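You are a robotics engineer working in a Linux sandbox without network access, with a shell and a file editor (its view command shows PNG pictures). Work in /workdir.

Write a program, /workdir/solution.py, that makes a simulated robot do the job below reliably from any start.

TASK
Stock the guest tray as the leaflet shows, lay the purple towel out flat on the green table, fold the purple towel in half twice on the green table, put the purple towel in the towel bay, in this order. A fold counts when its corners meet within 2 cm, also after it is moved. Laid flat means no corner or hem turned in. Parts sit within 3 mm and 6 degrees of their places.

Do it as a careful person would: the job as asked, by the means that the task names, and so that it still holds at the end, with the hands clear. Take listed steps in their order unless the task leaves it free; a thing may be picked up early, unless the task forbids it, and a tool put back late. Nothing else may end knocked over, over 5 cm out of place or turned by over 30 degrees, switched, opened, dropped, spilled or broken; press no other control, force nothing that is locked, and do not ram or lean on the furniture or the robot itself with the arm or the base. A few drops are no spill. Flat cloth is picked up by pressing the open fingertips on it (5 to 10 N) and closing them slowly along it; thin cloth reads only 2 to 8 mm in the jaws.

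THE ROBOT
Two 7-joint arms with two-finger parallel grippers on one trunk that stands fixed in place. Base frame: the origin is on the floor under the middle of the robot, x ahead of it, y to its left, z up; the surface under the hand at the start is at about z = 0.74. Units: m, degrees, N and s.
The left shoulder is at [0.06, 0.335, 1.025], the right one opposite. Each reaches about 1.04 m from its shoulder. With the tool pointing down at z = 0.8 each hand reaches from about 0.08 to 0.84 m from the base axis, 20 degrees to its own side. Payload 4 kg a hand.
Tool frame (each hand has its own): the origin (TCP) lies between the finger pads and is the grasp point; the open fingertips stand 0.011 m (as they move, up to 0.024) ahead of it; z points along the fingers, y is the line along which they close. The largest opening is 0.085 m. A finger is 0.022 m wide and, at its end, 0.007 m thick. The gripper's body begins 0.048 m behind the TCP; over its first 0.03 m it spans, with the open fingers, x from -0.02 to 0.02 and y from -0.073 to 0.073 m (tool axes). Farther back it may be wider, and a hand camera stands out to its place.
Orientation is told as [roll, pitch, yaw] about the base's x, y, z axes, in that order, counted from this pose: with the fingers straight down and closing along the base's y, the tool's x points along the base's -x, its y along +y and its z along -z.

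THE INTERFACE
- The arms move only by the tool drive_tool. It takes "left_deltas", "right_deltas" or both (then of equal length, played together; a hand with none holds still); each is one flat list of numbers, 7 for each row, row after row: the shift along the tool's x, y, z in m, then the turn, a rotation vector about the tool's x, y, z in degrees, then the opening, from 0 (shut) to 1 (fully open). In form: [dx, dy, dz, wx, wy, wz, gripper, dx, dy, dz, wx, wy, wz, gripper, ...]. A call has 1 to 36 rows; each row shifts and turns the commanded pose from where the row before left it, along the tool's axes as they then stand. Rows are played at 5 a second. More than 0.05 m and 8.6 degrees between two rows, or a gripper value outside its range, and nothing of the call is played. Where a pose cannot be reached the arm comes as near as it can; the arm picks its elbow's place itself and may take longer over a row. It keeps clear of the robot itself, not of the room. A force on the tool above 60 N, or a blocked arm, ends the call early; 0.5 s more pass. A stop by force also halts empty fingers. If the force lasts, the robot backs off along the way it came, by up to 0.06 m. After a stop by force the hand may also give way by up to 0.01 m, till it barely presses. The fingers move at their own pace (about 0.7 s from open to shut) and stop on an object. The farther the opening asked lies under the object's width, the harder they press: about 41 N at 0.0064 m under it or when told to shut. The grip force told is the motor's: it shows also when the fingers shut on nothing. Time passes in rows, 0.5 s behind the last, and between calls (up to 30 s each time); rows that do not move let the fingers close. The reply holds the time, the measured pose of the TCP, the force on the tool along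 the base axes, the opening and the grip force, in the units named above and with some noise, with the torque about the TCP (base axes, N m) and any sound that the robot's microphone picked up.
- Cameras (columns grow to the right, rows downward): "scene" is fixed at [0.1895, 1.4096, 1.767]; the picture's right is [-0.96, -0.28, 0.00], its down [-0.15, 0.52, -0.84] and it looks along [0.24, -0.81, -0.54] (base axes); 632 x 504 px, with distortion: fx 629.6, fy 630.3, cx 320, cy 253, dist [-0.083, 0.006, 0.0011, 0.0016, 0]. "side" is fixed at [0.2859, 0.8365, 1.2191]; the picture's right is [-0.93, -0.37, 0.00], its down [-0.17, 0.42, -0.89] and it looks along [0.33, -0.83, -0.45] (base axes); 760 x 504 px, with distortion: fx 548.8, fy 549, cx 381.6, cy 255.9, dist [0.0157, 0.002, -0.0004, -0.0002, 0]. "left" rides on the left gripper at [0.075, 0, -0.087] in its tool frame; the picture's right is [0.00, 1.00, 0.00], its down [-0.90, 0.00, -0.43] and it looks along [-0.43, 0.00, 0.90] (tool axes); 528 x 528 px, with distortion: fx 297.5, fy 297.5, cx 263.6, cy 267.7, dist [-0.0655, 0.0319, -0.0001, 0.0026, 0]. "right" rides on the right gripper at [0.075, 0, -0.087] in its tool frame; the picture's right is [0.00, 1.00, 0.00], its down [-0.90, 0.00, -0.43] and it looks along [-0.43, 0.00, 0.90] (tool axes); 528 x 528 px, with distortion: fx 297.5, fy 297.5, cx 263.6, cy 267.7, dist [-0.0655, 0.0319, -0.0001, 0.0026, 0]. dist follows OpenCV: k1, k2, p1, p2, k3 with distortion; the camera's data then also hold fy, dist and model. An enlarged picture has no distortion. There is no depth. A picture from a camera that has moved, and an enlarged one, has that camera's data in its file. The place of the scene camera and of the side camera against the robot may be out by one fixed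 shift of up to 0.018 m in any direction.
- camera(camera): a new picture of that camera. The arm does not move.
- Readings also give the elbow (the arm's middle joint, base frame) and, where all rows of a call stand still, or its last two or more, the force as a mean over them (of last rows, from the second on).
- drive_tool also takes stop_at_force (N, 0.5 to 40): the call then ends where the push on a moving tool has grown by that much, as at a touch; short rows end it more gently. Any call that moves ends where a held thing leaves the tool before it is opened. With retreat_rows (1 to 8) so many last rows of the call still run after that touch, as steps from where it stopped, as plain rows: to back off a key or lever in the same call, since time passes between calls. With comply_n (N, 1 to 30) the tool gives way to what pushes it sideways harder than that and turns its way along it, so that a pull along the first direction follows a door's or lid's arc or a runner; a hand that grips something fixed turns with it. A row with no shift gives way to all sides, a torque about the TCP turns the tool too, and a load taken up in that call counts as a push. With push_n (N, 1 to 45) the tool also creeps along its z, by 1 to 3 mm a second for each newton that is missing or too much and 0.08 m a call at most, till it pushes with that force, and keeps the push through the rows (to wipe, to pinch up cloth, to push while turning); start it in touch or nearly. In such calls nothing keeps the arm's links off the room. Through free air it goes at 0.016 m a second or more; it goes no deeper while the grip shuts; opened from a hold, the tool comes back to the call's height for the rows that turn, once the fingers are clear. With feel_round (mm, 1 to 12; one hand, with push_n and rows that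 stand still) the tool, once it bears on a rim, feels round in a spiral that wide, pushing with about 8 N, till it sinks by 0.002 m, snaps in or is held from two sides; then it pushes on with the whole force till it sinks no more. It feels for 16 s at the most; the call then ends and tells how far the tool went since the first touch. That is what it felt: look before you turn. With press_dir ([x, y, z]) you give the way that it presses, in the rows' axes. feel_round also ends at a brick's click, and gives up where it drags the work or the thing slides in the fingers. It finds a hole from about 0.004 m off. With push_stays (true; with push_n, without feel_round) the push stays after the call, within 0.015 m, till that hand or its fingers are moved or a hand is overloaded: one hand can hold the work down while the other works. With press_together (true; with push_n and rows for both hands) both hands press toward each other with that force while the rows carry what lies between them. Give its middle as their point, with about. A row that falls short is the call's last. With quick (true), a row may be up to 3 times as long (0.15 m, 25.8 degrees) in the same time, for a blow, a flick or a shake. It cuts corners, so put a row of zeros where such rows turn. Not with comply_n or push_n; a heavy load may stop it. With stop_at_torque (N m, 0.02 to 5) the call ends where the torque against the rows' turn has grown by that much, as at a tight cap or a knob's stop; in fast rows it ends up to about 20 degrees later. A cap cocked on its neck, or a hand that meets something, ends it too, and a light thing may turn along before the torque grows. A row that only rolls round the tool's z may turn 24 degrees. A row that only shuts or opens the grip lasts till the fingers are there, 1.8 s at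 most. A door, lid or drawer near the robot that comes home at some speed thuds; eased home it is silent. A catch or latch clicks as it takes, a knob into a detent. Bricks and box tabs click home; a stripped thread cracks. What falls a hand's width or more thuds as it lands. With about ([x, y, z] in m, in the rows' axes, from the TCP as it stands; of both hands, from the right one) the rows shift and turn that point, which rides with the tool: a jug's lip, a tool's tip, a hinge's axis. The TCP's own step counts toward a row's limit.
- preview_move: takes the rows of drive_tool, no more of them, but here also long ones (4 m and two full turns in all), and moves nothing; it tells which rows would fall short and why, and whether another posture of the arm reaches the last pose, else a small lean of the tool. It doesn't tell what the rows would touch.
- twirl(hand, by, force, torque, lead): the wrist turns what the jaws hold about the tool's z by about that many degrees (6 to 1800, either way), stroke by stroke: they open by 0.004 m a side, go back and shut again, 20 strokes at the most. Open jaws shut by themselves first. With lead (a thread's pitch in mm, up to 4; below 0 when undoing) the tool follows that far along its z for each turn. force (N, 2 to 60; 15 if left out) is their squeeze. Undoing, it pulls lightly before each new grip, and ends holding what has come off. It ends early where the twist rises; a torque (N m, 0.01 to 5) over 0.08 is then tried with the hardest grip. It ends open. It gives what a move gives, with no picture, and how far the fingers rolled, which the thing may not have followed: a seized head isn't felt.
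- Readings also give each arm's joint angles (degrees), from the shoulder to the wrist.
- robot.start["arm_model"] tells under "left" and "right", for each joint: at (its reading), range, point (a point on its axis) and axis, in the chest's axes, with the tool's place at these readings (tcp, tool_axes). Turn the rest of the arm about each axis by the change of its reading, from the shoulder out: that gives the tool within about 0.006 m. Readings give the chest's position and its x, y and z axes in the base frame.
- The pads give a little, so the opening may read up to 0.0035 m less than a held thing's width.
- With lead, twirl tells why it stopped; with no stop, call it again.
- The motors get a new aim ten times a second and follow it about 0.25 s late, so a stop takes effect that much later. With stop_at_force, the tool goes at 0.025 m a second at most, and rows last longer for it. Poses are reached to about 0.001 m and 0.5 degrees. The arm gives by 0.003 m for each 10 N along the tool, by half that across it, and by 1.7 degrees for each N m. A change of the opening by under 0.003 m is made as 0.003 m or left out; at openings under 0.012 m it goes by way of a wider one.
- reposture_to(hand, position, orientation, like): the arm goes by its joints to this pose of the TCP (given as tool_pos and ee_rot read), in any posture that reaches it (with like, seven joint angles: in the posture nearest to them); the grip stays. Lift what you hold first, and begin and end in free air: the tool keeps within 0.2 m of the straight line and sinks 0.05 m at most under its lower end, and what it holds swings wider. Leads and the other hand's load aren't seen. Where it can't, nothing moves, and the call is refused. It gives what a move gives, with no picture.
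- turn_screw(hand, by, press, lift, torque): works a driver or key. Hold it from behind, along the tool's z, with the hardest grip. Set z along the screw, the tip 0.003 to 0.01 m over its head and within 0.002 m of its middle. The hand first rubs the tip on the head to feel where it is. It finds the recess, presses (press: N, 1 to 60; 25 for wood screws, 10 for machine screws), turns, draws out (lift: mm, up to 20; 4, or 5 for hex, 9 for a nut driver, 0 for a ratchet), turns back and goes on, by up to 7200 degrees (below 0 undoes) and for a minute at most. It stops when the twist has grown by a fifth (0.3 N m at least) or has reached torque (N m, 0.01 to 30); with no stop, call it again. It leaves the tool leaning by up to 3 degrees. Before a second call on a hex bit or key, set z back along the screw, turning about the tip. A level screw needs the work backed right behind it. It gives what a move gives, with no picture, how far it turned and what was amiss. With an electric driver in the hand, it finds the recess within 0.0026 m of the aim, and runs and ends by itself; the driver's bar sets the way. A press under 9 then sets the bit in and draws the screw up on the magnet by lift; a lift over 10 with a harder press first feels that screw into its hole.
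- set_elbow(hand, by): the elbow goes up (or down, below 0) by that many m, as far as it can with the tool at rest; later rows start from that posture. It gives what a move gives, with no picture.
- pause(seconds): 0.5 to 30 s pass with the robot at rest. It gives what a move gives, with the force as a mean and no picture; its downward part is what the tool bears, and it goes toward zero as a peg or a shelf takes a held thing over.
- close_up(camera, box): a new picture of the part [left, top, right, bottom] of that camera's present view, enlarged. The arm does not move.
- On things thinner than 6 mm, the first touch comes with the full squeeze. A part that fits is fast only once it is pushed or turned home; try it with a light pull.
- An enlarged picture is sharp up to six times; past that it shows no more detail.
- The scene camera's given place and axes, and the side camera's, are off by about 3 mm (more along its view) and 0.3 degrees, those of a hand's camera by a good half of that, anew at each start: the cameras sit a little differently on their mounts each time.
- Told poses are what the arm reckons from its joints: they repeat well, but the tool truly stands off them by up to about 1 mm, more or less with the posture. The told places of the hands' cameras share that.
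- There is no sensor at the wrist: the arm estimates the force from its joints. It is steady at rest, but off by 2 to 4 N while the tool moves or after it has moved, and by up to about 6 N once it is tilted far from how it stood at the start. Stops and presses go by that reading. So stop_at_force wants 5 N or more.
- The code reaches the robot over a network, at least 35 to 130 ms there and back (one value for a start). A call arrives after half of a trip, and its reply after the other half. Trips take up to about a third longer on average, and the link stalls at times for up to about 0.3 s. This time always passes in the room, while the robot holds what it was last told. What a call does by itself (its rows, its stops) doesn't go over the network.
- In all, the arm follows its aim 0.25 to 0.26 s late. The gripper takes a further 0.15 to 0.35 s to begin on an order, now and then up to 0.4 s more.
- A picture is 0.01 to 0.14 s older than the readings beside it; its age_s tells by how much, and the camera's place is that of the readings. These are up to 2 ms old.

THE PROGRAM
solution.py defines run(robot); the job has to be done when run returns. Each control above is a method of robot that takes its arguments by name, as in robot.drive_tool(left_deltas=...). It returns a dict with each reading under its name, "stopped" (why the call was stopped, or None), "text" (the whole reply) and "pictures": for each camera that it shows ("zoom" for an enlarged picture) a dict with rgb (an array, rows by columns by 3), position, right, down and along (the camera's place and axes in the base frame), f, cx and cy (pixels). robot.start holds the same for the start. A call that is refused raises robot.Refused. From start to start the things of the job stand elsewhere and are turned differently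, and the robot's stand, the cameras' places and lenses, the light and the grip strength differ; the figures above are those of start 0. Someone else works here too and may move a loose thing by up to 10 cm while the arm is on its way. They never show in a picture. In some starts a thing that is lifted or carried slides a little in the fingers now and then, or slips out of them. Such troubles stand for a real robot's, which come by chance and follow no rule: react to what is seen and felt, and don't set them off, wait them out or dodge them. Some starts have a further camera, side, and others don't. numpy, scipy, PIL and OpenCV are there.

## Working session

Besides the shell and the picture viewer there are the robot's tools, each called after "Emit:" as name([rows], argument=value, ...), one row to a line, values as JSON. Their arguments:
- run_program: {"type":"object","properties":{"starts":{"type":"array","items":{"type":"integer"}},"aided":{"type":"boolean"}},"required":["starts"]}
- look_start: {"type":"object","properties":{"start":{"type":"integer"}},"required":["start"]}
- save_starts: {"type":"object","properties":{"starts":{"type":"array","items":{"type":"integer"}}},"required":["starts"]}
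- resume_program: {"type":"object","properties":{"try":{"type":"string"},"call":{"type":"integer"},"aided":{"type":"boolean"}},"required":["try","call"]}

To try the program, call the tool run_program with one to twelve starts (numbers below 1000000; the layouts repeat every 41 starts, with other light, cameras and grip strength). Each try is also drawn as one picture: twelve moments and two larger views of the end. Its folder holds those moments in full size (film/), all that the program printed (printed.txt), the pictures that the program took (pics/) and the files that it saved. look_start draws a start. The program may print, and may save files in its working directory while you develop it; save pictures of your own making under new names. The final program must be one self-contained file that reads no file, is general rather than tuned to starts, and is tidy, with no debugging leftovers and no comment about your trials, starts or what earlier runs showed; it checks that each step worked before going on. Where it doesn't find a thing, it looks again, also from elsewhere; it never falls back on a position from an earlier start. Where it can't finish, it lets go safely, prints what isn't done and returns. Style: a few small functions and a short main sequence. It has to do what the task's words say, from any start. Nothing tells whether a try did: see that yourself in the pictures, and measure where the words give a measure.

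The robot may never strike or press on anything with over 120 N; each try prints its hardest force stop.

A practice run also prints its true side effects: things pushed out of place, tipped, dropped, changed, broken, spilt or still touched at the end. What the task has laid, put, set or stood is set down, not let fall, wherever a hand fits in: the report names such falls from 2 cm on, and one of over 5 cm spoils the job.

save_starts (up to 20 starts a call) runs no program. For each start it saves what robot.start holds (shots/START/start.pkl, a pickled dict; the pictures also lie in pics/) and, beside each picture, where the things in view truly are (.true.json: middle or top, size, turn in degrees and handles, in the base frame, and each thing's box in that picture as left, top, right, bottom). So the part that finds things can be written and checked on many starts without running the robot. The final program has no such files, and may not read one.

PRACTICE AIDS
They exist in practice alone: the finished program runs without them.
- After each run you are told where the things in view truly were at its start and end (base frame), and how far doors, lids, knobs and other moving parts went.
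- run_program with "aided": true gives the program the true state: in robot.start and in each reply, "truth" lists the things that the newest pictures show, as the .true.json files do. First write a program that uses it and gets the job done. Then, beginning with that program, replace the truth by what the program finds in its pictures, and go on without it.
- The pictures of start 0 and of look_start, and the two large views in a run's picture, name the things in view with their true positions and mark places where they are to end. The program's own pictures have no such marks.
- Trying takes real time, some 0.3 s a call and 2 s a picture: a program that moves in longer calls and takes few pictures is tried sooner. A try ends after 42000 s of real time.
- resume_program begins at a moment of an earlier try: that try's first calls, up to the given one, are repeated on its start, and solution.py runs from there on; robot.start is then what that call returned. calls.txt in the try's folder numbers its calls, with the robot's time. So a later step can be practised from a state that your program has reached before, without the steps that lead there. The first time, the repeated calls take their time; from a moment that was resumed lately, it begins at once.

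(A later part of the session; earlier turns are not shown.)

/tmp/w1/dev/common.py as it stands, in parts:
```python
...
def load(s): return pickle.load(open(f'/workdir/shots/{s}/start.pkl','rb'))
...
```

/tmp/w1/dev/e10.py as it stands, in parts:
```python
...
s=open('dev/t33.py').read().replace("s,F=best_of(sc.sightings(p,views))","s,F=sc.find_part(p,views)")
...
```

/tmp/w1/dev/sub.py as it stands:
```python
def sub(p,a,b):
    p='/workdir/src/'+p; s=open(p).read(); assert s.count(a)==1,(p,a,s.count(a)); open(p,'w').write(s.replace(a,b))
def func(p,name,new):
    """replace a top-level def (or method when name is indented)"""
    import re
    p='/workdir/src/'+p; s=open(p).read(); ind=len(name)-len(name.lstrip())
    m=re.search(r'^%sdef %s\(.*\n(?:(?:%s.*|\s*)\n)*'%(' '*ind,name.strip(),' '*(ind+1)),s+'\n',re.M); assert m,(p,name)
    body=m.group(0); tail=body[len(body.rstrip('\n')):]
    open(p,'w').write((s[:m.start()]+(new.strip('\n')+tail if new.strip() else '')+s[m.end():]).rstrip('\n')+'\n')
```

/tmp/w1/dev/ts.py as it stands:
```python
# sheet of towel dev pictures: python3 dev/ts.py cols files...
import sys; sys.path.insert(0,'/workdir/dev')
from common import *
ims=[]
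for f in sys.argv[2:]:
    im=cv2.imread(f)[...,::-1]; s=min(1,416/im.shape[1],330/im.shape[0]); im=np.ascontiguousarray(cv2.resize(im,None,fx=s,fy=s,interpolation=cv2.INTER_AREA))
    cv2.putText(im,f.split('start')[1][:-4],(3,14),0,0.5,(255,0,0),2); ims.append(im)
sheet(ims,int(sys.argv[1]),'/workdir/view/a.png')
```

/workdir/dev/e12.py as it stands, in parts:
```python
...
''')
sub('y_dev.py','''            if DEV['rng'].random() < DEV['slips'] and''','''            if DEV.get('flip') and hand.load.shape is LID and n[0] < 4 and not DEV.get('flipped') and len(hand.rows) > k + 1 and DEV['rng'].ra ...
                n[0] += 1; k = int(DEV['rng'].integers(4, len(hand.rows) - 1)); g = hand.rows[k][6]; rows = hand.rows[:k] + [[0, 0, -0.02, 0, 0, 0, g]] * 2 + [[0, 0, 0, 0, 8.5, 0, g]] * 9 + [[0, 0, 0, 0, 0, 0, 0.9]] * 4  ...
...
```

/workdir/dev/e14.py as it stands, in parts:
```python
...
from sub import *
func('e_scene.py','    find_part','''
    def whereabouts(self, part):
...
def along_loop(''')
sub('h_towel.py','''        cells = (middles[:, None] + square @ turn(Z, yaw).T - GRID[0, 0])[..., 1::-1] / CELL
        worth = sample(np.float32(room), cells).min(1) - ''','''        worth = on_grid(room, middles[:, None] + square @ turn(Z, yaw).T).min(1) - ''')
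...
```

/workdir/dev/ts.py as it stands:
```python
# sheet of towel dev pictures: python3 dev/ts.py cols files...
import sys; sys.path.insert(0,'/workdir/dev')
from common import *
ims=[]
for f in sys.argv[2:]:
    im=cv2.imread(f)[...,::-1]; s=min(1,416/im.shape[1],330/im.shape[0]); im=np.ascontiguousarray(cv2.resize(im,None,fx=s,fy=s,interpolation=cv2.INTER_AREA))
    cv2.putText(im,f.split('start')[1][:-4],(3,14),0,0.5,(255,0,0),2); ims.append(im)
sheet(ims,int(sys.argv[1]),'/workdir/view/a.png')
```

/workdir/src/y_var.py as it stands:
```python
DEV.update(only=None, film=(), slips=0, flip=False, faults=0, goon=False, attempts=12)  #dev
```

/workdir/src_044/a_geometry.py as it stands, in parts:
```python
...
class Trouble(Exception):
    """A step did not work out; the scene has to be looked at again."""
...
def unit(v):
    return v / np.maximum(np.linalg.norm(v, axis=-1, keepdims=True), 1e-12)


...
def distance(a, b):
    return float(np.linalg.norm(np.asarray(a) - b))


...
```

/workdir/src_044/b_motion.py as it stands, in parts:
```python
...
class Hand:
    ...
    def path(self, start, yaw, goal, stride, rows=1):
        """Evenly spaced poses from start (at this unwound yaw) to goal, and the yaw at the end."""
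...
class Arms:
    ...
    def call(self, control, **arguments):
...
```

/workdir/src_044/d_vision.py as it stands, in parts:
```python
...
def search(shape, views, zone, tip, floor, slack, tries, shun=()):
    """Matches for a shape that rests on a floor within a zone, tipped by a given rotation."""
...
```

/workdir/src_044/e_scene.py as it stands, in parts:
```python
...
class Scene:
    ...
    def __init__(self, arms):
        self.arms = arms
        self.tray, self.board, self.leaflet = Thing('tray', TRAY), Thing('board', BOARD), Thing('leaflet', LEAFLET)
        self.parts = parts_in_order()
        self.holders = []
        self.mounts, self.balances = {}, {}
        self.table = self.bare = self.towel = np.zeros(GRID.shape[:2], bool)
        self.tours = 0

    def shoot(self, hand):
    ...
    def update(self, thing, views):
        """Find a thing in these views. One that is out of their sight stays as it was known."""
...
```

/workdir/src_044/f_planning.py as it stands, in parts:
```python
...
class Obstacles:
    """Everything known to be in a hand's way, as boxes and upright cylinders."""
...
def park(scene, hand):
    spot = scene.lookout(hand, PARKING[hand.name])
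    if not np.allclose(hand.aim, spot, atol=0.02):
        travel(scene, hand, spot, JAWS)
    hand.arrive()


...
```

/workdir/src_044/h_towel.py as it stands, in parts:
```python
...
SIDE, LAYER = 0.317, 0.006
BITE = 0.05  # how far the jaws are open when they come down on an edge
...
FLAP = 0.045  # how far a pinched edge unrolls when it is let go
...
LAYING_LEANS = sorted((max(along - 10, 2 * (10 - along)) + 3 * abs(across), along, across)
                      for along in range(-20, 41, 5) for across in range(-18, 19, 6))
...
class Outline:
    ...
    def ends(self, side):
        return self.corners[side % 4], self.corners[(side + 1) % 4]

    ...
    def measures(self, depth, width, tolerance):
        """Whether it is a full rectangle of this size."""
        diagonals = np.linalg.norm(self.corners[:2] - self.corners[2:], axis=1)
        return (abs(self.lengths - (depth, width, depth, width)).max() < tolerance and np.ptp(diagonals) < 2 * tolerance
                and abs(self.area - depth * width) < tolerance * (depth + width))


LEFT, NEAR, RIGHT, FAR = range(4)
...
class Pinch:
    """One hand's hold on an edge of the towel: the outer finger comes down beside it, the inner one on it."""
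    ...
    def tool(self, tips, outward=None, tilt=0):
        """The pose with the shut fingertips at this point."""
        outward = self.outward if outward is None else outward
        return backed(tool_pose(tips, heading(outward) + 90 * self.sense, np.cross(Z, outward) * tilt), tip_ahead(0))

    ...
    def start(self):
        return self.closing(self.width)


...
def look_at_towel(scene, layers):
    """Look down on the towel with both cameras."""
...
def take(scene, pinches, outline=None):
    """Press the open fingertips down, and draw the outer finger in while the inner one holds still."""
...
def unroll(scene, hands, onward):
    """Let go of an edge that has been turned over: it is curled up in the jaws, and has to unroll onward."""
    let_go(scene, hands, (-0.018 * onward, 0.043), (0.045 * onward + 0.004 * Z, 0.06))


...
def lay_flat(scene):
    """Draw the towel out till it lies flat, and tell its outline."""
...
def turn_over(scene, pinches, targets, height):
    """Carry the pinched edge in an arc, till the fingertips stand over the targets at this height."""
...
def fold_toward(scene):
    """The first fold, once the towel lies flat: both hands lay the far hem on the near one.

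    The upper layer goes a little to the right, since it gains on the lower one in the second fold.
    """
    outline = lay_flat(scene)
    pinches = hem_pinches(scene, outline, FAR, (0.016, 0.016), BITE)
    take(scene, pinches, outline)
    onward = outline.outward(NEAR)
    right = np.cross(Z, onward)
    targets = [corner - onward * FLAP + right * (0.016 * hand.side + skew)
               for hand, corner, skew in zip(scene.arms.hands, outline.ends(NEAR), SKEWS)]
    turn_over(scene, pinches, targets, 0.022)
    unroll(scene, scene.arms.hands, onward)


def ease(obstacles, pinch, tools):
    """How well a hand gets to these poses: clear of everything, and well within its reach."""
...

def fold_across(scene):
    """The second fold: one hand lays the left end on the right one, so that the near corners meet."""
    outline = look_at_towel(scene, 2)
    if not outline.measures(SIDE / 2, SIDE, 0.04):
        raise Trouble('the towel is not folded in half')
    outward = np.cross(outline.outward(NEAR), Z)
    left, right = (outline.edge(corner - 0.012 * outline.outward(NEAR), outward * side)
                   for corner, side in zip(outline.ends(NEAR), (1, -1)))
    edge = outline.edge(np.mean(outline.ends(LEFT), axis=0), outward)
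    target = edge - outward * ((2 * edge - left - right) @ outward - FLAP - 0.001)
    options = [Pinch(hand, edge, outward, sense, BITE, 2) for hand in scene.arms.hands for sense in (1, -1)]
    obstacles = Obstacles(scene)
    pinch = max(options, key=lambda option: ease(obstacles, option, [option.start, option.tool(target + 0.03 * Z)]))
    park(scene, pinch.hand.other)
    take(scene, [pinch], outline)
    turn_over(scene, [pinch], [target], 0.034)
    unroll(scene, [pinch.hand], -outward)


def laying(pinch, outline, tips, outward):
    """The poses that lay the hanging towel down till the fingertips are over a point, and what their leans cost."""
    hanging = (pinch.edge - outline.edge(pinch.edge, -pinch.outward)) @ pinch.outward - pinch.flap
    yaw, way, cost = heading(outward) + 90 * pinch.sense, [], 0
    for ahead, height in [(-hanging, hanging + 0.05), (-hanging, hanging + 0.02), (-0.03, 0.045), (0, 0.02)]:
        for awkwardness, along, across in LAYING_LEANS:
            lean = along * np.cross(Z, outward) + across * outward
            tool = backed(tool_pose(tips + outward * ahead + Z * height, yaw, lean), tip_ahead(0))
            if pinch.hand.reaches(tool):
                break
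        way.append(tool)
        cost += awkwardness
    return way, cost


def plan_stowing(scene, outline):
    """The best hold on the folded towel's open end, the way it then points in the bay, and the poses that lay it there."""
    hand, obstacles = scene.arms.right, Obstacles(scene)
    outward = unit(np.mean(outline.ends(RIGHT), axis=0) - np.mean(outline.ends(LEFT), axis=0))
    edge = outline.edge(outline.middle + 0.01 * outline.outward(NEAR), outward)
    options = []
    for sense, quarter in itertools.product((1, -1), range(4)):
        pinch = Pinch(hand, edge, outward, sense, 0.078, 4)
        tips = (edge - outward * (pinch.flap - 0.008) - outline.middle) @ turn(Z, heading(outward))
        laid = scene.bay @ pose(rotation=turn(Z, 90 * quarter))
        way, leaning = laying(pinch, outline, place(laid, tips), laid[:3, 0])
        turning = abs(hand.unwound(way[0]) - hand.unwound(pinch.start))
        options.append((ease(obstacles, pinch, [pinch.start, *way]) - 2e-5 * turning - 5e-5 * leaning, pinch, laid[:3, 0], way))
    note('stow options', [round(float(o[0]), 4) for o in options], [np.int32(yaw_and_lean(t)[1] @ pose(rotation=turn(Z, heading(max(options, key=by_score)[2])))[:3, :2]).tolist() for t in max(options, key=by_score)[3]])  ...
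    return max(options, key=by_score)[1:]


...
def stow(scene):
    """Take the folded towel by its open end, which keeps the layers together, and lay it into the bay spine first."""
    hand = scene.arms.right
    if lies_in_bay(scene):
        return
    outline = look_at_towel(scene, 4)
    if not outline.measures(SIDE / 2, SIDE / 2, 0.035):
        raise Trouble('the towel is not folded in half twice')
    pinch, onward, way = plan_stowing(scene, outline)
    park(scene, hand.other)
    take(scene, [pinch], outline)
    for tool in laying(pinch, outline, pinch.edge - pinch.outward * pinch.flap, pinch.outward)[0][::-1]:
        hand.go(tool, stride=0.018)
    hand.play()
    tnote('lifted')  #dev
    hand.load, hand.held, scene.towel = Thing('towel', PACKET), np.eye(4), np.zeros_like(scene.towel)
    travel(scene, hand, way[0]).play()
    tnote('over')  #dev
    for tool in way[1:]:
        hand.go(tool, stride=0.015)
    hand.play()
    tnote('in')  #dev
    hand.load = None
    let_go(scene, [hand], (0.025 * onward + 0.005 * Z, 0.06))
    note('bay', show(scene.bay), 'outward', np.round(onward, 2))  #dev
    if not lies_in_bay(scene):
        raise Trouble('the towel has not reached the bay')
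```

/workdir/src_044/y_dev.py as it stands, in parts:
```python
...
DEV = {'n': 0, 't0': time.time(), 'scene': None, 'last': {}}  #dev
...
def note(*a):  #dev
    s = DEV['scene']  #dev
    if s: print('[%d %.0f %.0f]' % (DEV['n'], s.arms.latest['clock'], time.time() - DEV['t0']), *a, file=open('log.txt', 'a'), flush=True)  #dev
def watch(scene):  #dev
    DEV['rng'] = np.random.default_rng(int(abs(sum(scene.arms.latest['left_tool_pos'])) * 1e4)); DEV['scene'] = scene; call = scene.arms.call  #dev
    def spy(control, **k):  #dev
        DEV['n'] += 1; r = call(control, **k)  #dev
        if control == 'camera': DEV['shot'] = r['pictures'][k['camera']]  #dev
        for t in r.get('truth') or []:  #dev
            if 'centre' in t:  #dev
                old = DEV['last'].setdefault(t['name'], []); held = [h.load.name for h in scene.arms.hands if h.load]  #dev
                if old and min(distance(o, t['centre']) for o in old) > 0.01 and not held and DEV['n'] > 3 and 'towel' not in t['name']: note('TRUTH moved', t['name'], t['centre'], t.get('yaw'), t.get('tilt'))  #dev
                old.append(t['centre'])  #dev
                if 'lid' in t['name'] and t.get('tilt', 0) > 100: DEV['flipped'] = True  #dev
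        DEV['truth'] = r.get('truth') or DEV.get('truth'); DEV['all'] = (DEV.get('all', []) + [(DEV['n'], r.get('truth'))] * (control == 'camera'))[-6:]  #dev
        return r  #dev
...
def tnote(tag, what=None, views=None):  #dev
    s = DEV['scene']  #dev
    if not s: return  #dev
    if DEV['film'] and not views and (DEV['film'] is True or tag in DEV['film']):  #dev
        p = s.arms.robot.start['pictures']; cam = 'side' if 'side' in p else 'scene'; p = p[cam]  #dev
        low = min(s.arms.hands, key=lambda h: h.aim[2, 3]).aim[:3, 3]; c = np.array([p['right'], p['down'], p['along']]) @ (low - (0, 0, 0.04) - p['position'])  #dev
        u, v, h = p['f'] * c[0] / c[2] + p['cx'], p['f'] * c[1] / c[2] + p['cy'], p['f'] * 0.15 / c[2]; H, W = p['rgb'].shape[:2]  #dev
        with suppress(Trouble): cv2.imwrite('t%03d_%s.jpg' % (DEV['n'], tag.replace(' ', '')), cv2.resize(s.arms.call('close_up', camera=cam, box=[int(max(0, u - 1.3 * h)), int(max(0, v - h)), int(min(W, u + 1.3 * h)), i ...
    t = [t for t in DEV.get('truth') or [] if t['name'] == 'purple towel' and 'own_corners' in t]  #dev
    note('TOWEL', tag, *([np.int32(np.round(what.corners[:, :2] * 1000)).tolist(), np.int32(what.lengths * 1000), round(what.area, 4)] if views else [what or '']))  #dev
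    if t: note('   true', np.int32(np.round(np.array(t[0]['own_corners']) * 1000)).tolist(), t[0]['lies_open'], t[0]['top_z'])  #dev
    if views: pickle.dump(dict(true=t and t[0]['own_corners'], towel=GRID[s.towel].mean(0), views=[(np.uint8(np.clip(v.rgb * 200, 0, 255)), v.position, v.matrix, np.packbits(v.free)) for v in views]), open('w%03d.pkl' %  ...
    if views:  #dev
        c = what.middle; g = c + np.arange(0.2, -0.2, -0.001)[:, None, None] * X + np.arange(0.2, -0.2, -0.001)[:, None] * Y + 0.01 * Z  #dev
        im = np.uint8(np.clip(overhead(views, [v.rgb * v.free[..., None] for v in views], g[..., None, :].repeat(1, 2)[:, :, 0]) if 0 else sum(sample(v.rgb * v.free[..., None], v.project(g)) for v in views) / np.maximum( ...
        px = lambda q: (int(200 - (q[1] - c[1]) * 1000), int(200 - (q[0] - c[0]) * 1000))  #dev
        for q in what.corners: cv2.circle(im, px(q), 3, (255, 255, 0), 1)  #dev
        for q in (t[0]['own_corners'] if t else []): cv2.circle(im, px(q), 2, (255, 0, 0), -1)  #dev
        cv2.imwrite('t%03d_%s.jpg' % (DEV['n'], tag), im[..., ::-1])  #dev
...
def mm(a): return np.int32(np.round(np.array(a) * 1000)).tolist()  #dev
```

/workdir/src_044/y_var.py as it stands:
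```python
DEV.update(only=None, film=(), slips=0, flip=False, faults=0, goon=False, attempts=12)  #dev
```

```bash
cd /workdir && cat dev/sub.py && cat > dev/e15.py <<'E'
from sub import *
sub('h_towel.py','''    outline = lay_flat(scene)
    pinches =''','''    outline = lay_flat(scene)
    scene.hem = outline.ends(NEAR)
    pinches =''')
func('h_towel.py','fold_across','''def fold_across(scene):
    """The second fold: one hand lays the left end on the right one, so that the near corners meet."""
    outline = look_at_towel(scene, 2)
    if not outline.measures(SIDE / 2, SIDE, 0.04):
        raise Trouble('the towel is not folded in half')
    left, right = scene.hem if max(map(distance, scene.hem, outline.ends(NEAR))) < 0.025 else outline.ends(NEAR)
    outward = unit(left - right)
    onward = np.cross(Z, outward)
    edge = outline.edge(left - onward * VAR['inset'], outward)
    target = edge - outward * ((2 * edge - left - right) @ outward - FLAP + VAR['more']) - onward * VAR['back']
    options = [Pinch(hand, edge, outward, sense, BITE, 2) for hand in scene.arms.hands for sense in (1, -1)]
    obstacles = Obstacles(scene)
    pinch = max(options, key=lambda option: ease(obstacles, option, [option.start, option.tool(target + 0.03 * Z)]))
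    note('AIM', mm([left, right, edge, target]), pinch.hand.name, pinch.sense)  #dev
    park(scene, pinch.hand.other)
    take(scene, [pinch], outline)
    turn_over(scene, [pinch], [target], 0.034)
    unroll(scene, [pinch.hand], -outward)
''')
sub('h_towel.py','''    for ahead, height in [(-hanging, hanging + 0.05), (-hanging, hanging + 0.02), (-0.03, 0.045), (0, 0.02)]:
        for awkwardness, along, across in LAYING_LEANS:
''','''    for ahead, height in [(-hanging, hanging + 0.05), (-hanging, hanging + 0.02), (-0.03, 0.045), (0, 0.02 if lifting else VAR['height'])]:
        for awkwardness, along, across in LAYING_LEANS:
            along += VAR['tilt'] * (ahead == 0 and not lifting)
''')
sub('h_towel.py','def laying(pinch, outline, tips, outward):','def laying(pinch, outline, tips, outward, lifting=False):')
sub('h_towel.py','pinch.edge - pinch.outward * pinch.flap, pinch.outward)[0]','pinch.edge - pinch.outward * pinch.flap, pinch.outward, True)[0]')
sub('h_towel.py',"outline.middle + 0.01 * outline.outward(NEAR)","outline.middle + VAR['offset'] * outline.outward(NEAR)")
sub('e_scene.py',"        self.tours = 0\n","        self.tours, self.hem = 0, None\n")
sub('y_dev.py','''    t = [t for t in DEV.get('truth') or [] if t['name'] == 'purple towel' ''','''    if not views and tag in DEV.get('own', ()):  #dev
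        h = min(s.arms.hands, key=lambda h: h.aim[2, 3]); cv2.imwrite('t%03d_%s.jpg' % (DEV['n'], tag.replace(' ', '')), s.arms.call('camera', camera=h.name)['pictures'][h.name]['rgb'][:440, :, 2::-1])  #dev
    t = [t for t in DEV.get('truth') or [] if t['name'] == 'purple towel' ''')
sub('y_dev.py','''    def spy(control''','''    choose(scene)  #dev
    def spy(control''')
E
cd dev && python3 e15.py && cd .. && cat > dev/mkvar.py <<'E'
# mkvar.py 'DEV args' 'base dict' start:'dict args' ...  -> src/y_var.py, then builds
import sys,pickle,os
def mk(dev,base,per):
    keys={s:[round(float(v),4) for v in (lambda d:[*d['left_tool_pos'],*d['right_tool_pos']])(pickle.load(open(f'/workdir/shots/{s}/start.pkl','rb')))] for s in per}
    open('/workdir/src/y_var.py','w').write(f'''DEV.update({dev!r})  #dev
VAR = {base!r}  #dev
def choose(scene):  #dev
    per, keys = {per!r}, {keys!r}  #dev
    here = [*scene.arms.latest['left_tool_pos'], *scene.arms.latest['right_tool_pos']]  #dev
    if per: s = min(keys, key=lambda s: distance(keys[s], here)); VAR.update(per[s]); note('VAR', per[s])  #dev
''')
    os.system('/workdir/build.sh')
TOWEL=dict(only=('towel',), film=(), slips=0, flip=False, faults=0, goon=False, attempts=2)
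E
python3 - <<'E'
import sys; sys.path.insert(0,'/workdir/dev')
from mkvar import *
base=dict(inset=0.079,more=0.004,back=0.002,height=0.02,tilt=0,offset=0.01)
mk(dict(TOWEL,own=('pinched','turned','in')),base,{0:dict(inset=.028,offset=.035),2:dict(inset=.028,height=.04),4:dict(inset=.028,tilt=-25,height=.025),5:dict(inset=.028,offset=.035),
 8:dict(inset=.05,offset=.035),32:dict(inset=.05,height=.04),38:dict(inset=.05,tilt=-25,height=.025)})
E
```

```text
def sub(p,a,b):
    p='/workdir/src/'+p; s=open(p).read(); assert s.count(a)==1,(p,a,s.count(a)); open(p,'w').write(s.replace(a,b))
def func(p,name,new):
    """replace a top-level def (or method when name is indented)"""
    import re
    p='/workdir/src/'+p; s=open(p).read(); ind=len(name)-len(name.lstrip())
    m=re.search(r'^%sdef %s\(.*\n(?:(?:%s.*|\s*)\n)*'%(' '*ind,name.strip(),' '*(ind+1)),s+'\n',re.M); assert m,(p,name)
    body=m.group(0); tail=body[len(body.rstrip('\n')):]
    open(p,'w').write((s[:m.start()]+(new.strip('\n')+tail if new.strip() else '')+s[m.end():]).rstrip('\n')+'\n')
2036 solution.py
```

Emit:
run_program(starts=[0,2,4,5,8,32,38], aided=true)

```text
start 0: the program ran to its end; ended at 137 s after 74 calls; force stops 0; side effects: none; picture: runs/045_start0/film.png
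truly, at the start (base frame, m): guest tray middle [0.596, -0.404, 0.753], turned 20.0 degrees; green rinsing cup middle [0.565, 0.404, 0.784], turned -92.0 degrees; green cup lid middle [0.408, 0.394, 0.761], turned 3.0 degrees; shampoo bottle middle [0.641, 0.286, 0.79], turned -92.0 degrees; body wash bottle middle [0.571, 0.289, 0.79], turned -92.0 degrees; white soap dish middle [0.366, 0.254, 0.755], turned 50.0 degrees; yellow soap bar middle [0.492, 0.306, 0.759], turned -92.0 degrees; toothbrush box middle [0.651, 0.421, 0.827], turned -92.0 degrees; toothbrush box middle [0.649, 0.361, 0.827], turned -92.0 degrees; purple towel middle [0.604, 0.005, 0.754], its own corners [[0.731, 0.129, 0.743], [0.484, 0.175, 0.744], [0.489, -0.117, 0.743], [0.687, -0.168, 0.758]], 62% lying open; green table top [0.72, 0.0, 0.74], turned -90.0 degrees; towel bay top [0.619, -0.47, 0.745], turned 20.0 degrees; grey parts board middle [0.529, 0.35, 0.753], turned -92.0 degrees; leaflet middle [0.874, 0.087, 0.873], turned -105.0 degrees
truly, at the end (base frame, m): guest tray middle [0.596, -0.404, 0.753], turned 19.0 degrees; green rinsing cup middle [0.565, 0.404, 0.784], turned -92.0 degrees; green cup lid middle [0.408, 0.394, 0.761], turned 3.0 degrees; shampoo bottle middle [0.641, 0.286, 0.79], turned -92.0 degrees; body wash bottle middle [0.571, 0.289, 0.79], turned -92.0 degrees; white soap dish middle [0.365, 0.255, 0.755], turned 49.0 degrees; yellow soap bar middle [0.492, 0.306, 0.759], turned -92.0 degrees; toothbrush box middle [0.651, 0.421, 0.827], turned -92.0 degrees; toothbrush box middle [0.649, 0.361, 0.827], turned -92.0 degrees; purple towel middle [0.611, -0.465, 0.764], its own corners [[0.573, -0.561, 0.764], [0.573, -0.547, 0.798], [0.586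, -0.564, 0.748], [0.577, -0.562, 0.753]], 23% lying open; green table top [0.72, 0.0, 0.74], turned -90.0 degrees; towel bay top [0.619, -0.47, 0.745], turned 19.0 degrees; grey parts board middle [0.529, 0.35, 0.753], turned -92.0 degrees

start 2: the program ran to its end; ended at 168 s after 84 calls; force stops 0; side effects: none; picture: runs/045_start2/film.png
truly, at the start (base frame, m): guest tray middle [0.523, -0.495, 0.753], turned -97.0 degrees; green rinsing cup middle [0.317, 0.295, 0.784], turned -155.0 degrees; green cup lid middle [0.405, 0.251, 0.761], turned -93.0 degrees; shampoo bottle middle [0.569, 0.128, 0.79], turned -93.0 degrees; body wash bottle middle [0.499, 0.132, 0.79], turned -93.0 degrees; white soap dish middle [0.34, 0.154, 0.756], turned -93.0 degrees; yellow soap bar middle [0.42, 0.15, 0.759], turned -93.0 degrees; toothbrush box middle [0.58, 0.263, 0.827], turned -93.0 degrees; toothbrush box middle [0.578, 0.203, 0.827], turned -93.0 degrees; purple towel middle [0.531, -0.154, 0.754], its own corners [[0.681, -0.061, 0.743], [0.449, 0.036, 0.744], [0.393, -0.25, 0.743], [0.577, -0.341, 0.758]], 63% lying open; green table top [0.67, -0.15, 0.74], turned -90.0 degrees; towel bay top [0.453, -0.487, 0.745], turned -97.0 degrees; grey parts board middle [0.457, 0.194, 0.753], turned -93.0 degrees
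truly, at the end (base frame, m): guest tray middle [0.523, -0.495, 0.753], turned -97.0 degrees; green rinsing cup middle [0.317, 0.295, 0.784], turned -155.0 degrees; green cup lid middle [0.405, 0.251, 0.761], turned -93.0 degrees; shampoo bottle middle [0.569, 0.128, 0.79], turned -93.0 degrees; body wash bottle middle [0.499, 0.132, 0.79], turned -93.0 degrees; white soap dish middle [0.34, 0.154, 0.756], turned -93.0 degrees; yellow soap bar middle [0.42, 0.15, 0.759], turned -93.0 degrees; toothbrush box middle [0.58, 0.263, 0.827], turned -93.0 degrees; toothbrush box middle [0.578, 0.203, 0.827], turned -93.0 degrees; purple towel middle [0.448, -0.494, 0.76], its own corners [[0.367, -0.571, 0.76], [0.371, -0.551, 0.771], [0.364, -0.57, 0.748], [0.37, -0.57, 0.754]], 27% lying open; green table top [0.67, -0.15, 0.74], turned -90.0 degrees; towel bay top [0.453, -0.487, 0.745], turned -97.0 degrees; grey parts board middle [0.457, 0.194, 0.753], turned -93.0 degrees

start 4: the program ran to its end; ended at 129 s after 74 calls; force stops 0; side effects: none; picture: runs/045_start4/film.png
truly, at the start (base frame, m): guest tray middle [0.621, -0.445, 0.753], turned -69.0 degrees; green rinsing cup middle [0.562, 0.339, 0.784], turned -90.0 degrees; green cup lid middle [0.472, 0.338, 0.761], turned -90.0 degrees; shampoo bottle middle [0.642, 0.224, 0.79], turned -90.0 degrees; body wash bottle middle [0.572, 0.224, 0.79], turned -90.0 degrees; white soap dish middle [0.364, 0.195, 0.754], turned -160.0 degrees; yellow soap bar middle [0.492, 0.238, 0.759], turned -90.0 degrees; toothbrush box middle [0.647, 0.359, 0.827], turned -90.0 degrees; toothbrush box middle [0.647, 0.299, 0.827], turned -90.0 degrees; purple towel middle [0.604, -0.063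, 0.754], its own corners [[0.746, 0.042, 0.743], [0.507, 0.121, 0.744], [0.474, -0.17, 0.743], [0.664, -0.246, 0.758]], 63% lying open; green table top [0.72, -0.05, 0.74], turned -90.0 degrees; towel bay top [0.556, -0.47, 0.745], turned -69.0 degrees; grey parts board middle [0.527, 0.283, 0.753], turned -90.0 degrees
truly, at the end (base frame, m): guest tray middle [0.621, -0.445, 0.753], turned -69.0 degrees; green rinsing cup middle [0.562, 0.339, 0.784], turned -90.0 degrees; green cup lid middle [0.472, 0.338, 0.761], turned -90.0 degrees; shampoo bottle middle [0.642, 0.224, 0.79], turned -90.0 degrees; body wash bottle middle [0.572, 0.224, 0.79], turned -90.0 degrees; white soap dish middle [0.364, 0.195, 0.754], turned -160.0 degrees; yellow soap bar middle [0.492, 0.238, 0.759], turned -90.0 degrees; toothbrush box middle [0.647, 0.359, 0.827], turned -90.0 degrees; toothbrush box middle [0.647, 0.299, 0.827], turned -90.0 degrees; purple towel middle [0.555, -0.475, 0.761], its own corners [[0.507, -0.571, 0.755], [0.514, -0.56, 0.774], [0.527, -0.581, 0.748], [0.514, -0.566, 0.752]], 28% lying open; green table top [0.72, -0.05, 0.74], turned -90.0 degrees; towel bay top [0.556, -0.47, 0.745], turned -69.0 degrees; grey parts board middle [0.527, 0.283, 0.753], turned -90.0 degrees

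start 5: the program ran to its end; ended at 127 s after 71 calls; force stops 0; side effects: none; picture: runs/045_start5/film.png
truly, at the start (base frame, m): guest tray middle [0.642, -0.515, 0.753], turned 14.0 degrees; green rinsing cup middle [0.568, 0.348, 0.784], turned -94.0 degrees; green cup lid middle [0.478, 0.355, 0.761], turned -94.0 degrees; shampoo bottle middle [0.639, 0.227, 0.79], turned -94.0 degrees; body wash bottle middle [0.569, 0.233, 0.79], turned -94.0 degrees; white soap dish middle [0.376, 0.197, 0.755], turned 112.0 degrees; yellow soap bar middle [0.491, 0.253, 0.759], turned -94.0 degrees; toothbrush box middle [0.654, 0.362, 0.827], turned -94.0 degrees; toothbrush box middle [0.65, 0.302, 0.827], turned -94.0 degrees; purple towel middle [0.581, -0.08, 0.754], its own corners [[0.712, 0.039, 0.743], [0.466, 0.093, 0.744], [0.463, -0.199, 0.743], [0.659, -0.255, 0.758]], 63% lying open; green table top [0.72, -0.05, 0.74], turned -90.0 degrees; towel bay top [0.659, -0.583, 0.745], turned 14.0 degrees; grey parts board middle [0.529, 0.296, 0.753], turned -94.0 degrees
truly, at the end (base frame, m): guest tray middle [0.642, -0.515, 0.753], turned 14.0 degrees; green rinsing cup middle [0.568, 0.348, 0.784], turned -94.0 degrees; green cup lid middle [0.478, 0.355, 0.761], turned -94.0 degrees; shampoo bottle middle [0.639, 0.227, 0.79], turned -94.0 degrees; body wash bottle middle [0.569, 0.233, 0.79], turned -94.0 degrees; white soap dish middle [0.376, 0.197, 0.755], turned 112.0 degrees; yellow soap bar middle [0.491, 0.253, 0.759], turned -94.0 degrees; toothbrush box middle [0.654, 0.362, 0.827], turned -94.0 degrees; toothbrush box middle [0.65, 0.302, 0.827], turned -94.0 degrees; purple towel middle [0.646, -0.582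, 0.762], its own corners [[0.609, -0.678, 0.759], [0.62, -0.67, 0.777], [0.608, -0.679, 0.748], [0.615, -0.689, 0.751]], 25% lying open; green table top [0.72, -0.05, 0.74], turned -90.0 degrees; towel bay top [0.659, -0.583, 0.745], turned 14.0 degrees; grey parts board middle [0.529, 0.296, 0.753], turned -94.0 degrees
truly, parts that move: brown carton front bottom flap turns from 90 (shut) to 0 (open) degrees: 0 at the start, 0 to 0 on the way, 0 at the end

start 8: the program ran to its end; ended at 132 s after 74 calls; force stops 0; side effects: none; picture: runs/045_start8/film.png
truly, at the start (base frame, m): guest tray middle [0.616, -0.453, 0.753], turned -64.0 degrees; green rinsing cup middle [0.541, 0.354, 0.784], turned -84.0 degrees; green cup lid middle [0.364, 0.344, 0.761], turned -94.0 degrees; shampoo bottle middle [0.634, 0.249, 0.79], turned -84.0 degrees; body wash bottle middle [0.564, 0.241, 0.79], turned -84.0 degrees; white soap dish middle [0.398, 0.264, 0.756], turned -7.0 degrees; yellow soap bar middle [0.483, 0.247, 0.759], turned -84.0 degrees; toothbrush box middle [0.624, 0.384, 0.827], turned -84.0 degrees; toothbrush box middle [0.63, 0.324, 0.827], turned -84.0 degrees; purple towel middle [0.608, -0.024, 0.754], its own corners [[0.738, 0.095, 0.743], [0.493, 0.149, 0.744], [0.49, -0.143, 0.743], [0.687, -0.199, 0.758]], 63% lying open; green table top [0.72, -0.05, 0.74], turned -90.0 degrees; towel bay top [0.553, -0.484, 0.745], turned -64.0 degrees; grey parts board middle [0.513, 0.296, 0.753], turned -84.0 degrees; leaflet middle [0.855, 0.059, 0.873], turned -105.0 degrees
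truly, at the end (base frame, m): guest tray middle [0.616, -0.453, 0.753], turned -64.0 degrees; green rinsing cup middle [0.541, 0.354, 0.784], turned -84.0 degrees; green cup lid middle [0.364, 0.344, 0.761], turned -94.0 degrees; shampoo bottle middle [0.634, 0.249, 0.79], turned -84.0 degrees; body wash bottle middle [0.564, 0.241, 0.79], turned -84.0 degrees; white soap dish middle [0.398, 0.264, 0.756], turned -7.0 degrees; yellow soap bar middle [0.483, 0.247, 0.759], turned -84.0 degrees; toothbrush box middle [0.624, 0.384, 0.827], turned -84.0 degrees; toothbrush box middle [0.63, 0.324, 0.827], turned -84.0 degrees; purple towel middle [0.545, -0.48, 0.76], its own corners [[0.528, -0.589, 0.755], [0.533, -0.581, 0.764], [0.524, -0.572, 0.748], [0.529, -0.59, 0.748]], 26% lying open; green table top [0.72, -0.05, 0.74], turned -90.0 degrees; towel bay top [0.553, -0.484, 0.745], turned -64.0 degrees; grey parts board middle [0.513, 0.296, 0.753], turned -84.0 degrees

start 32: the program ran to its end; ended at 165 s after 81 calls; force stops 0; side effects: none; picture: runs/045_start32/film.png
truly, at the start (base frame, m): guest tray middle [0.493, -0.419, 0.753], turned 20.0 degrees; green rinsing cup middle [0.503, 0.411, 0.784], turned -99.0 degrees; green cup lid middle [0.337, 0.44, 0.761], turned 85.0 degrees; shampoo bottle middle [0.565, 0.286, 0.79], turned -99.0 degrees; body wash bottle middle [0.495, 0.296, 0.79], turned -99.0 degrees; white soap dish middle [0.306, 0.298, 0.756], turned -124.0 degrees; yellow soap bar middle [0.418, 0.323, 0.759], turned -99.0 degrees; toothbrush box middle [0.59, 0.419, 0.827], turned -99.0 degrees; toothbrush box middle [0.581, 0.359, 0.827], turned -99.0 degrees; purple towel middle [0.488,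 -0.018, 0.754], its own corners [[0.629, 0.089, 0.743], [0.389, 0.165, 0.744], [0.359, -0.125, 0.743], [0.55, -0.199, 0.758]], 62% lying open; green table top [0.67, 0.0, 0.74], turned -90.0 degrees; towel bay top [0.516, -0.485, 0.745], turned 20.0 degrees; grey parts board middle [0.46, 0.362, 0.753], turned -99.0 degrees; leaflet middle [0.825, -0.069, 0.873], turned -84.0 degrees
truly, at the end (base frame, m): guest tray middle [0.493, -0.419, 0.753], turned 20.0 degrees; green rinsing cup middle [0.503, 0.411, 0.784], turned -99.0 degrees; green cup lid middle [0.337, 0.44, 0.761], turned 85.0 degrees; shampoo bottle middle [0.565, 0.286, 0.79], turned -99.0 degrees; body wash bottle middle [0.495, 0.296, 0.79], turned -99.0 degrees; white soap dish middle [0.306, 0.298, 0.756], turned -124.0 degrees; yellow soap bar middle [0.418, 0.323, 0.759], turned -99.0 degrees; toothbrush box middle [0.59, 0.419, 0.827], turned -99.0 degrees; toothbrush box middle [0.581, 0.359, 0.827], turned -99.0 degrees; purple towel middle [0.517, -0.491, 0.758], its own corners [[0.48, -0.594, 0.757], [0.473, -0.582, 0.765], [0.464, -0.581, 0.748], [0.477, -0.593, 0.751]], 29% lying open; green table top [0.67, 0.0, 0.74], turned -90.0 degrees; towel bay top [0.516, -0.485, 0.745], turned 20.0 degrees; grey parts board middle [0.46, 0.362, 0.753], turned -99.0 degrees

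start 38: the program ran to its end; ended at 149 s after 81 calls; force stops 0; side effects: none; picture: runs/045_start38/film.png
truly, at the start (base frame, m): guest tray middle [0.478, -0.4, 0.753], turned -85.0 degrees; green rinsing cup middle [0.506, 0.326, 0.784], turned -90.0 degrees; green cup lid middle [0.416, 0.326, 0.761], turned -90.0 degrees; shampoo bottle middle [0.586, 0.211, 0.79], turned -90.0 degrees; body wash bottle middle [0.322, 0.388, 0.783], turned 103.0 degrees; white soap dish middle [0.327, 0.226, 0.756], turned 54.0 degrees; yellow soap bar middle [0.436, 0.226, 0.759], turned -90.0 degrees; toothbrush box middle [0.591, 0.346, 0.827], turned -90.0 degrees; toothbrush box middle [0.591, 0.286, 0.827], turned -90.0 degrees; purple towel middle [0.471, -0.061, 0.754], its own corners [[0.574, 0.082, 0.743], [0.323, 0.085, 0.744], [0.379, -0.202, 0.743], [0.583, -0.217, 0.758]], 62% lying open; green table top [0.67, -0.05, 0.74], turned -90.0 degrees; towel bay top [0.408, -0.406, 0.745], turned -85.0 degrees; grey parts board middle [0.471, 0.271, 0.753], turned -90.0 degrees; leaflet middle [0.808, -0.073, 0.873], turned -97.0 degrees
truly, at the end (base frame, m): guest tray middle [0.478, -0.4, 0.753], turned -85.0 degrees; green rinsing cup middle [0.506, 0.326, 0.784], turned -90.0 degrees; green cup lid middle [0.416, 0.326, 0.761], turned -90.0 degrees; shampoo bottle middle [0.586, 0.211, 0.79], turned -90.0 degrees; body wash bottle middle [0.322, 0.388, 0.783], turned 103.0 degrees; white soap dish middle [0.327, 0.226, 0.756], turned 54.0 degrees; yellow soap bar middle [0.436, 0.226, 0.759], turned -90.0 degrees; toothbrush box middle [0.591, 0.346, 0.827], turned -90.0 degrees; toothbrush box middle [0.591, 0.286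, 0.827], turned -90.0 degrees; purple towel middle [0.41, -0.406, 0.758], its own corners [[0.34, -0.488, 0.759], [0.344, -0.483, 0.768], [0.342, -0.486, 0.748], [0.342, -0.495, 0.754]], 26% lying open; green table top [0.67, -0.05, 0.74], turned -90.0 degrees; towel bay top [0.408, -0.406, 0.745], turned -85.0 degrees; grey parts board middle [0.471, 0.271, 0.753], turned -90.0 degrees
```

```bash
cd /workdir && cat > dev/tx.py <<'E'
# towel experiments, one line a try. Offsets in mm (toward near edge, toward open end) from corner C
import sys,re,glob,numpy as np
def events(d):
    T=open(d+'/log.txt').read(); L=T.split('\n'); ev=[]
    for a,b in zip(L,L[1:]):
        m=re.search(r'\[(\d+) .*TOWEL (\w+)',a)
        if m and 'true' in b: ev.append((m.group(2),np.array(eval(re.search(r'true (\[\[.*\]\])',b).group(1)),float),a,int(m.group(1))))
    return T,ev
def rel(q,o,ref=None): return (q[:,:2]-(q[2,:2] if ref is None else ref))@np.array([[o[1],-o[0]],o]).T
def worst(q):
    D=np.linalg.norm(q[:,None]-q[None],axis=-1); return max(D[0,1],D[2,3],D[0,3],D[1,2]),D.max()
s=lambda q,k=(0,1,3):' '.join('%3d,%3d'%tuple(np.round(q[i])) for i in k)
def one(d):
    T,ev=events(d); r=dict(name=d.split('/')[-1].replace('_start','_'),var=(re.findall(r'VAR (.*)',T) or [''])[0].replace("'",'').replace(': ','=').replace('0.0','.0'),draws=sum(e[0]=='laid' for e in ev),trouble=len(re.findall('Trouble:',T)))
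    m=re.findall(r'AIM (\[\[.*\]\]) (\w)\w* (\S+)',T); t=[i for i,e in enumerate(ev) if e[0]=='turned']
    if m and len(t)>1:
        p=np.array(eval(m[-1][0]),float)[:,:2]; o=(p[1]-p[0])/np.linalg.norm(p[1]-p[0]); i=t[-1]; c0=ev[i-2][1]
        r.update(hand=m[-1][1]+m[-1][2],strip=np.vstack([rel(c0,o,c0[1,:2])[:1],rel(c0,o)[3:]]),w=re.findall(r"', ([0-9.]+)",ev[i-1][2])[0])
        mid=(p[2]+p[3]+o*45)/2; r['aim']=rel(np.array([c0[1,:2]-2*o*((c0[1,:2]-mid)@o)+(p[3]-p[2])-o*((p[3]-p[2])@o)]),o,c0[2,:2])[0]
        r['fold']=rel(ev[i+1][1],o); r['z']=ev[i+1][1][:,2]-740
    m=re.findall(r'outward \[(.*)\]',T); st=[e for e in ev if e[0]=='stowed']
    if m and st: r['bay']=rel(st[-1][1],np.array(list(map(float,m[-1].split())))[:2]); r['zb']=st[-1][1][:,2]-745
    return r
def load(runs): return [one(d) for run in runs for d in sorted(glob.glob(f'/workdir/runs/{run}_start*'))]
if __name__=='__main__':
    for r in load(sys.argv[1:]):
        print(r['name'].ljust(7),'d%d T%d'%(r['draws'],r['trouble']),end=' ')
        if 'fold' in r: print(r['hand'].ljust(3),'AB,DC',s(r['strip'],(0,1)),'| aim',s([r['aim']],(0,)),'| ABD',s(r['fold']),'zB%3d'%r['z'][1],'[%2d %2d]'%worst(r['fold']),end=' ')
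        if 'bay' in r: print('| bay',s(r['bay']),'zB%3d'%r['zb'][1],'[%2d %2d]'%worst(r['bay']),end=' ')
        print(r['var'])
E
python3 dev/tx.py 045; for s in 0 2 4 5 8 32 38; do d=runs/045_start$s; ls $d/t*turned.jpg | tail -1; ls $d/t*look.jpg | tail -1; ls $d/t*pinched.jpg | tail -1; ls $d/t*_in.jpg | tail -1;  ls $d/t*stowed.jpg | tail -1; done > /tmp/l.txt; sed -i 's/416\/im.shape\[1\],330/300\/im.shape[1],260/' dev/ts.py; python3 dev/ts.py 5 $(cat /tmp/l.txt)
```

```text
045_0   d1 T0 r1  AB,DC   3, 10   3,  4 | aim   0,  2 | ABD   8,  7  -2, -2   5,  5 zB 30 [13 13] | bay  11, -7   6,-20   8, -5 zB 53 [21 21] {inset=.028, offset=.035}
045_2   d2 T0 l1  AB,DC   0,  6   5, -4 | aim   0, -2 | ABD   4,  4  -3,-11   6, -4 zB 30 [16 16] | bay  -3,  1  -5,-20  -6, -1 zB 26 [20 20] {inset=.028, height=.04}
045_32  d2 T0 r1  AB,DC  -1,  8   1, -4 | aim  -1, -2 | ABD   3,  3  -2, -8   3, -3 zB 22 [12 12] | bay -11, 18  -8,  4  -8, 16 zB 20 [17 20] {inset=.05, height=.04}
045_38  d2 T0 r1  AB,DC   1, 10   3, -4 | aim  -4,  0 | ABD   6, -1  -5, -6   7, -4 zB 23 [12 12] | bay   2,  2  -2, -3   1,  9 zB 23 [ 9 12] {inset=.05, tilt=-25, height=.025}
045_4   d1 T0 l1  AB,DC   3,  8   4,  1 | aim  -1,  5 | ABD   9, 10  -3,  0   6,  1 zB 29 [15 15] | bay  15,-16   5,-24   7,-19 zB 29 [24 24] {inset=.028, tilt=-25, height=.025}
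045_5   d1 T0 l1  AB,DC   5, 13  -3,  4 | aim  -4,  5 | ABD   5, -3 -10, -7   0,  4 zB 31 [15 15] | bay  -1, -1 -14, -6  -4, 11 zB 32 [15 19] {inset=.028, offset=.035}
045_8   d1 T0 l1  AB,DC   8, 12   3,  4 | aim  -8,  9 | ABD   7,  4  -5,  2   5,  4 zB 23 [12 12] | bay   4, 17  -4, 12   3, 18 zB 19 [18 18] {inset=.05, offset=.035}
```

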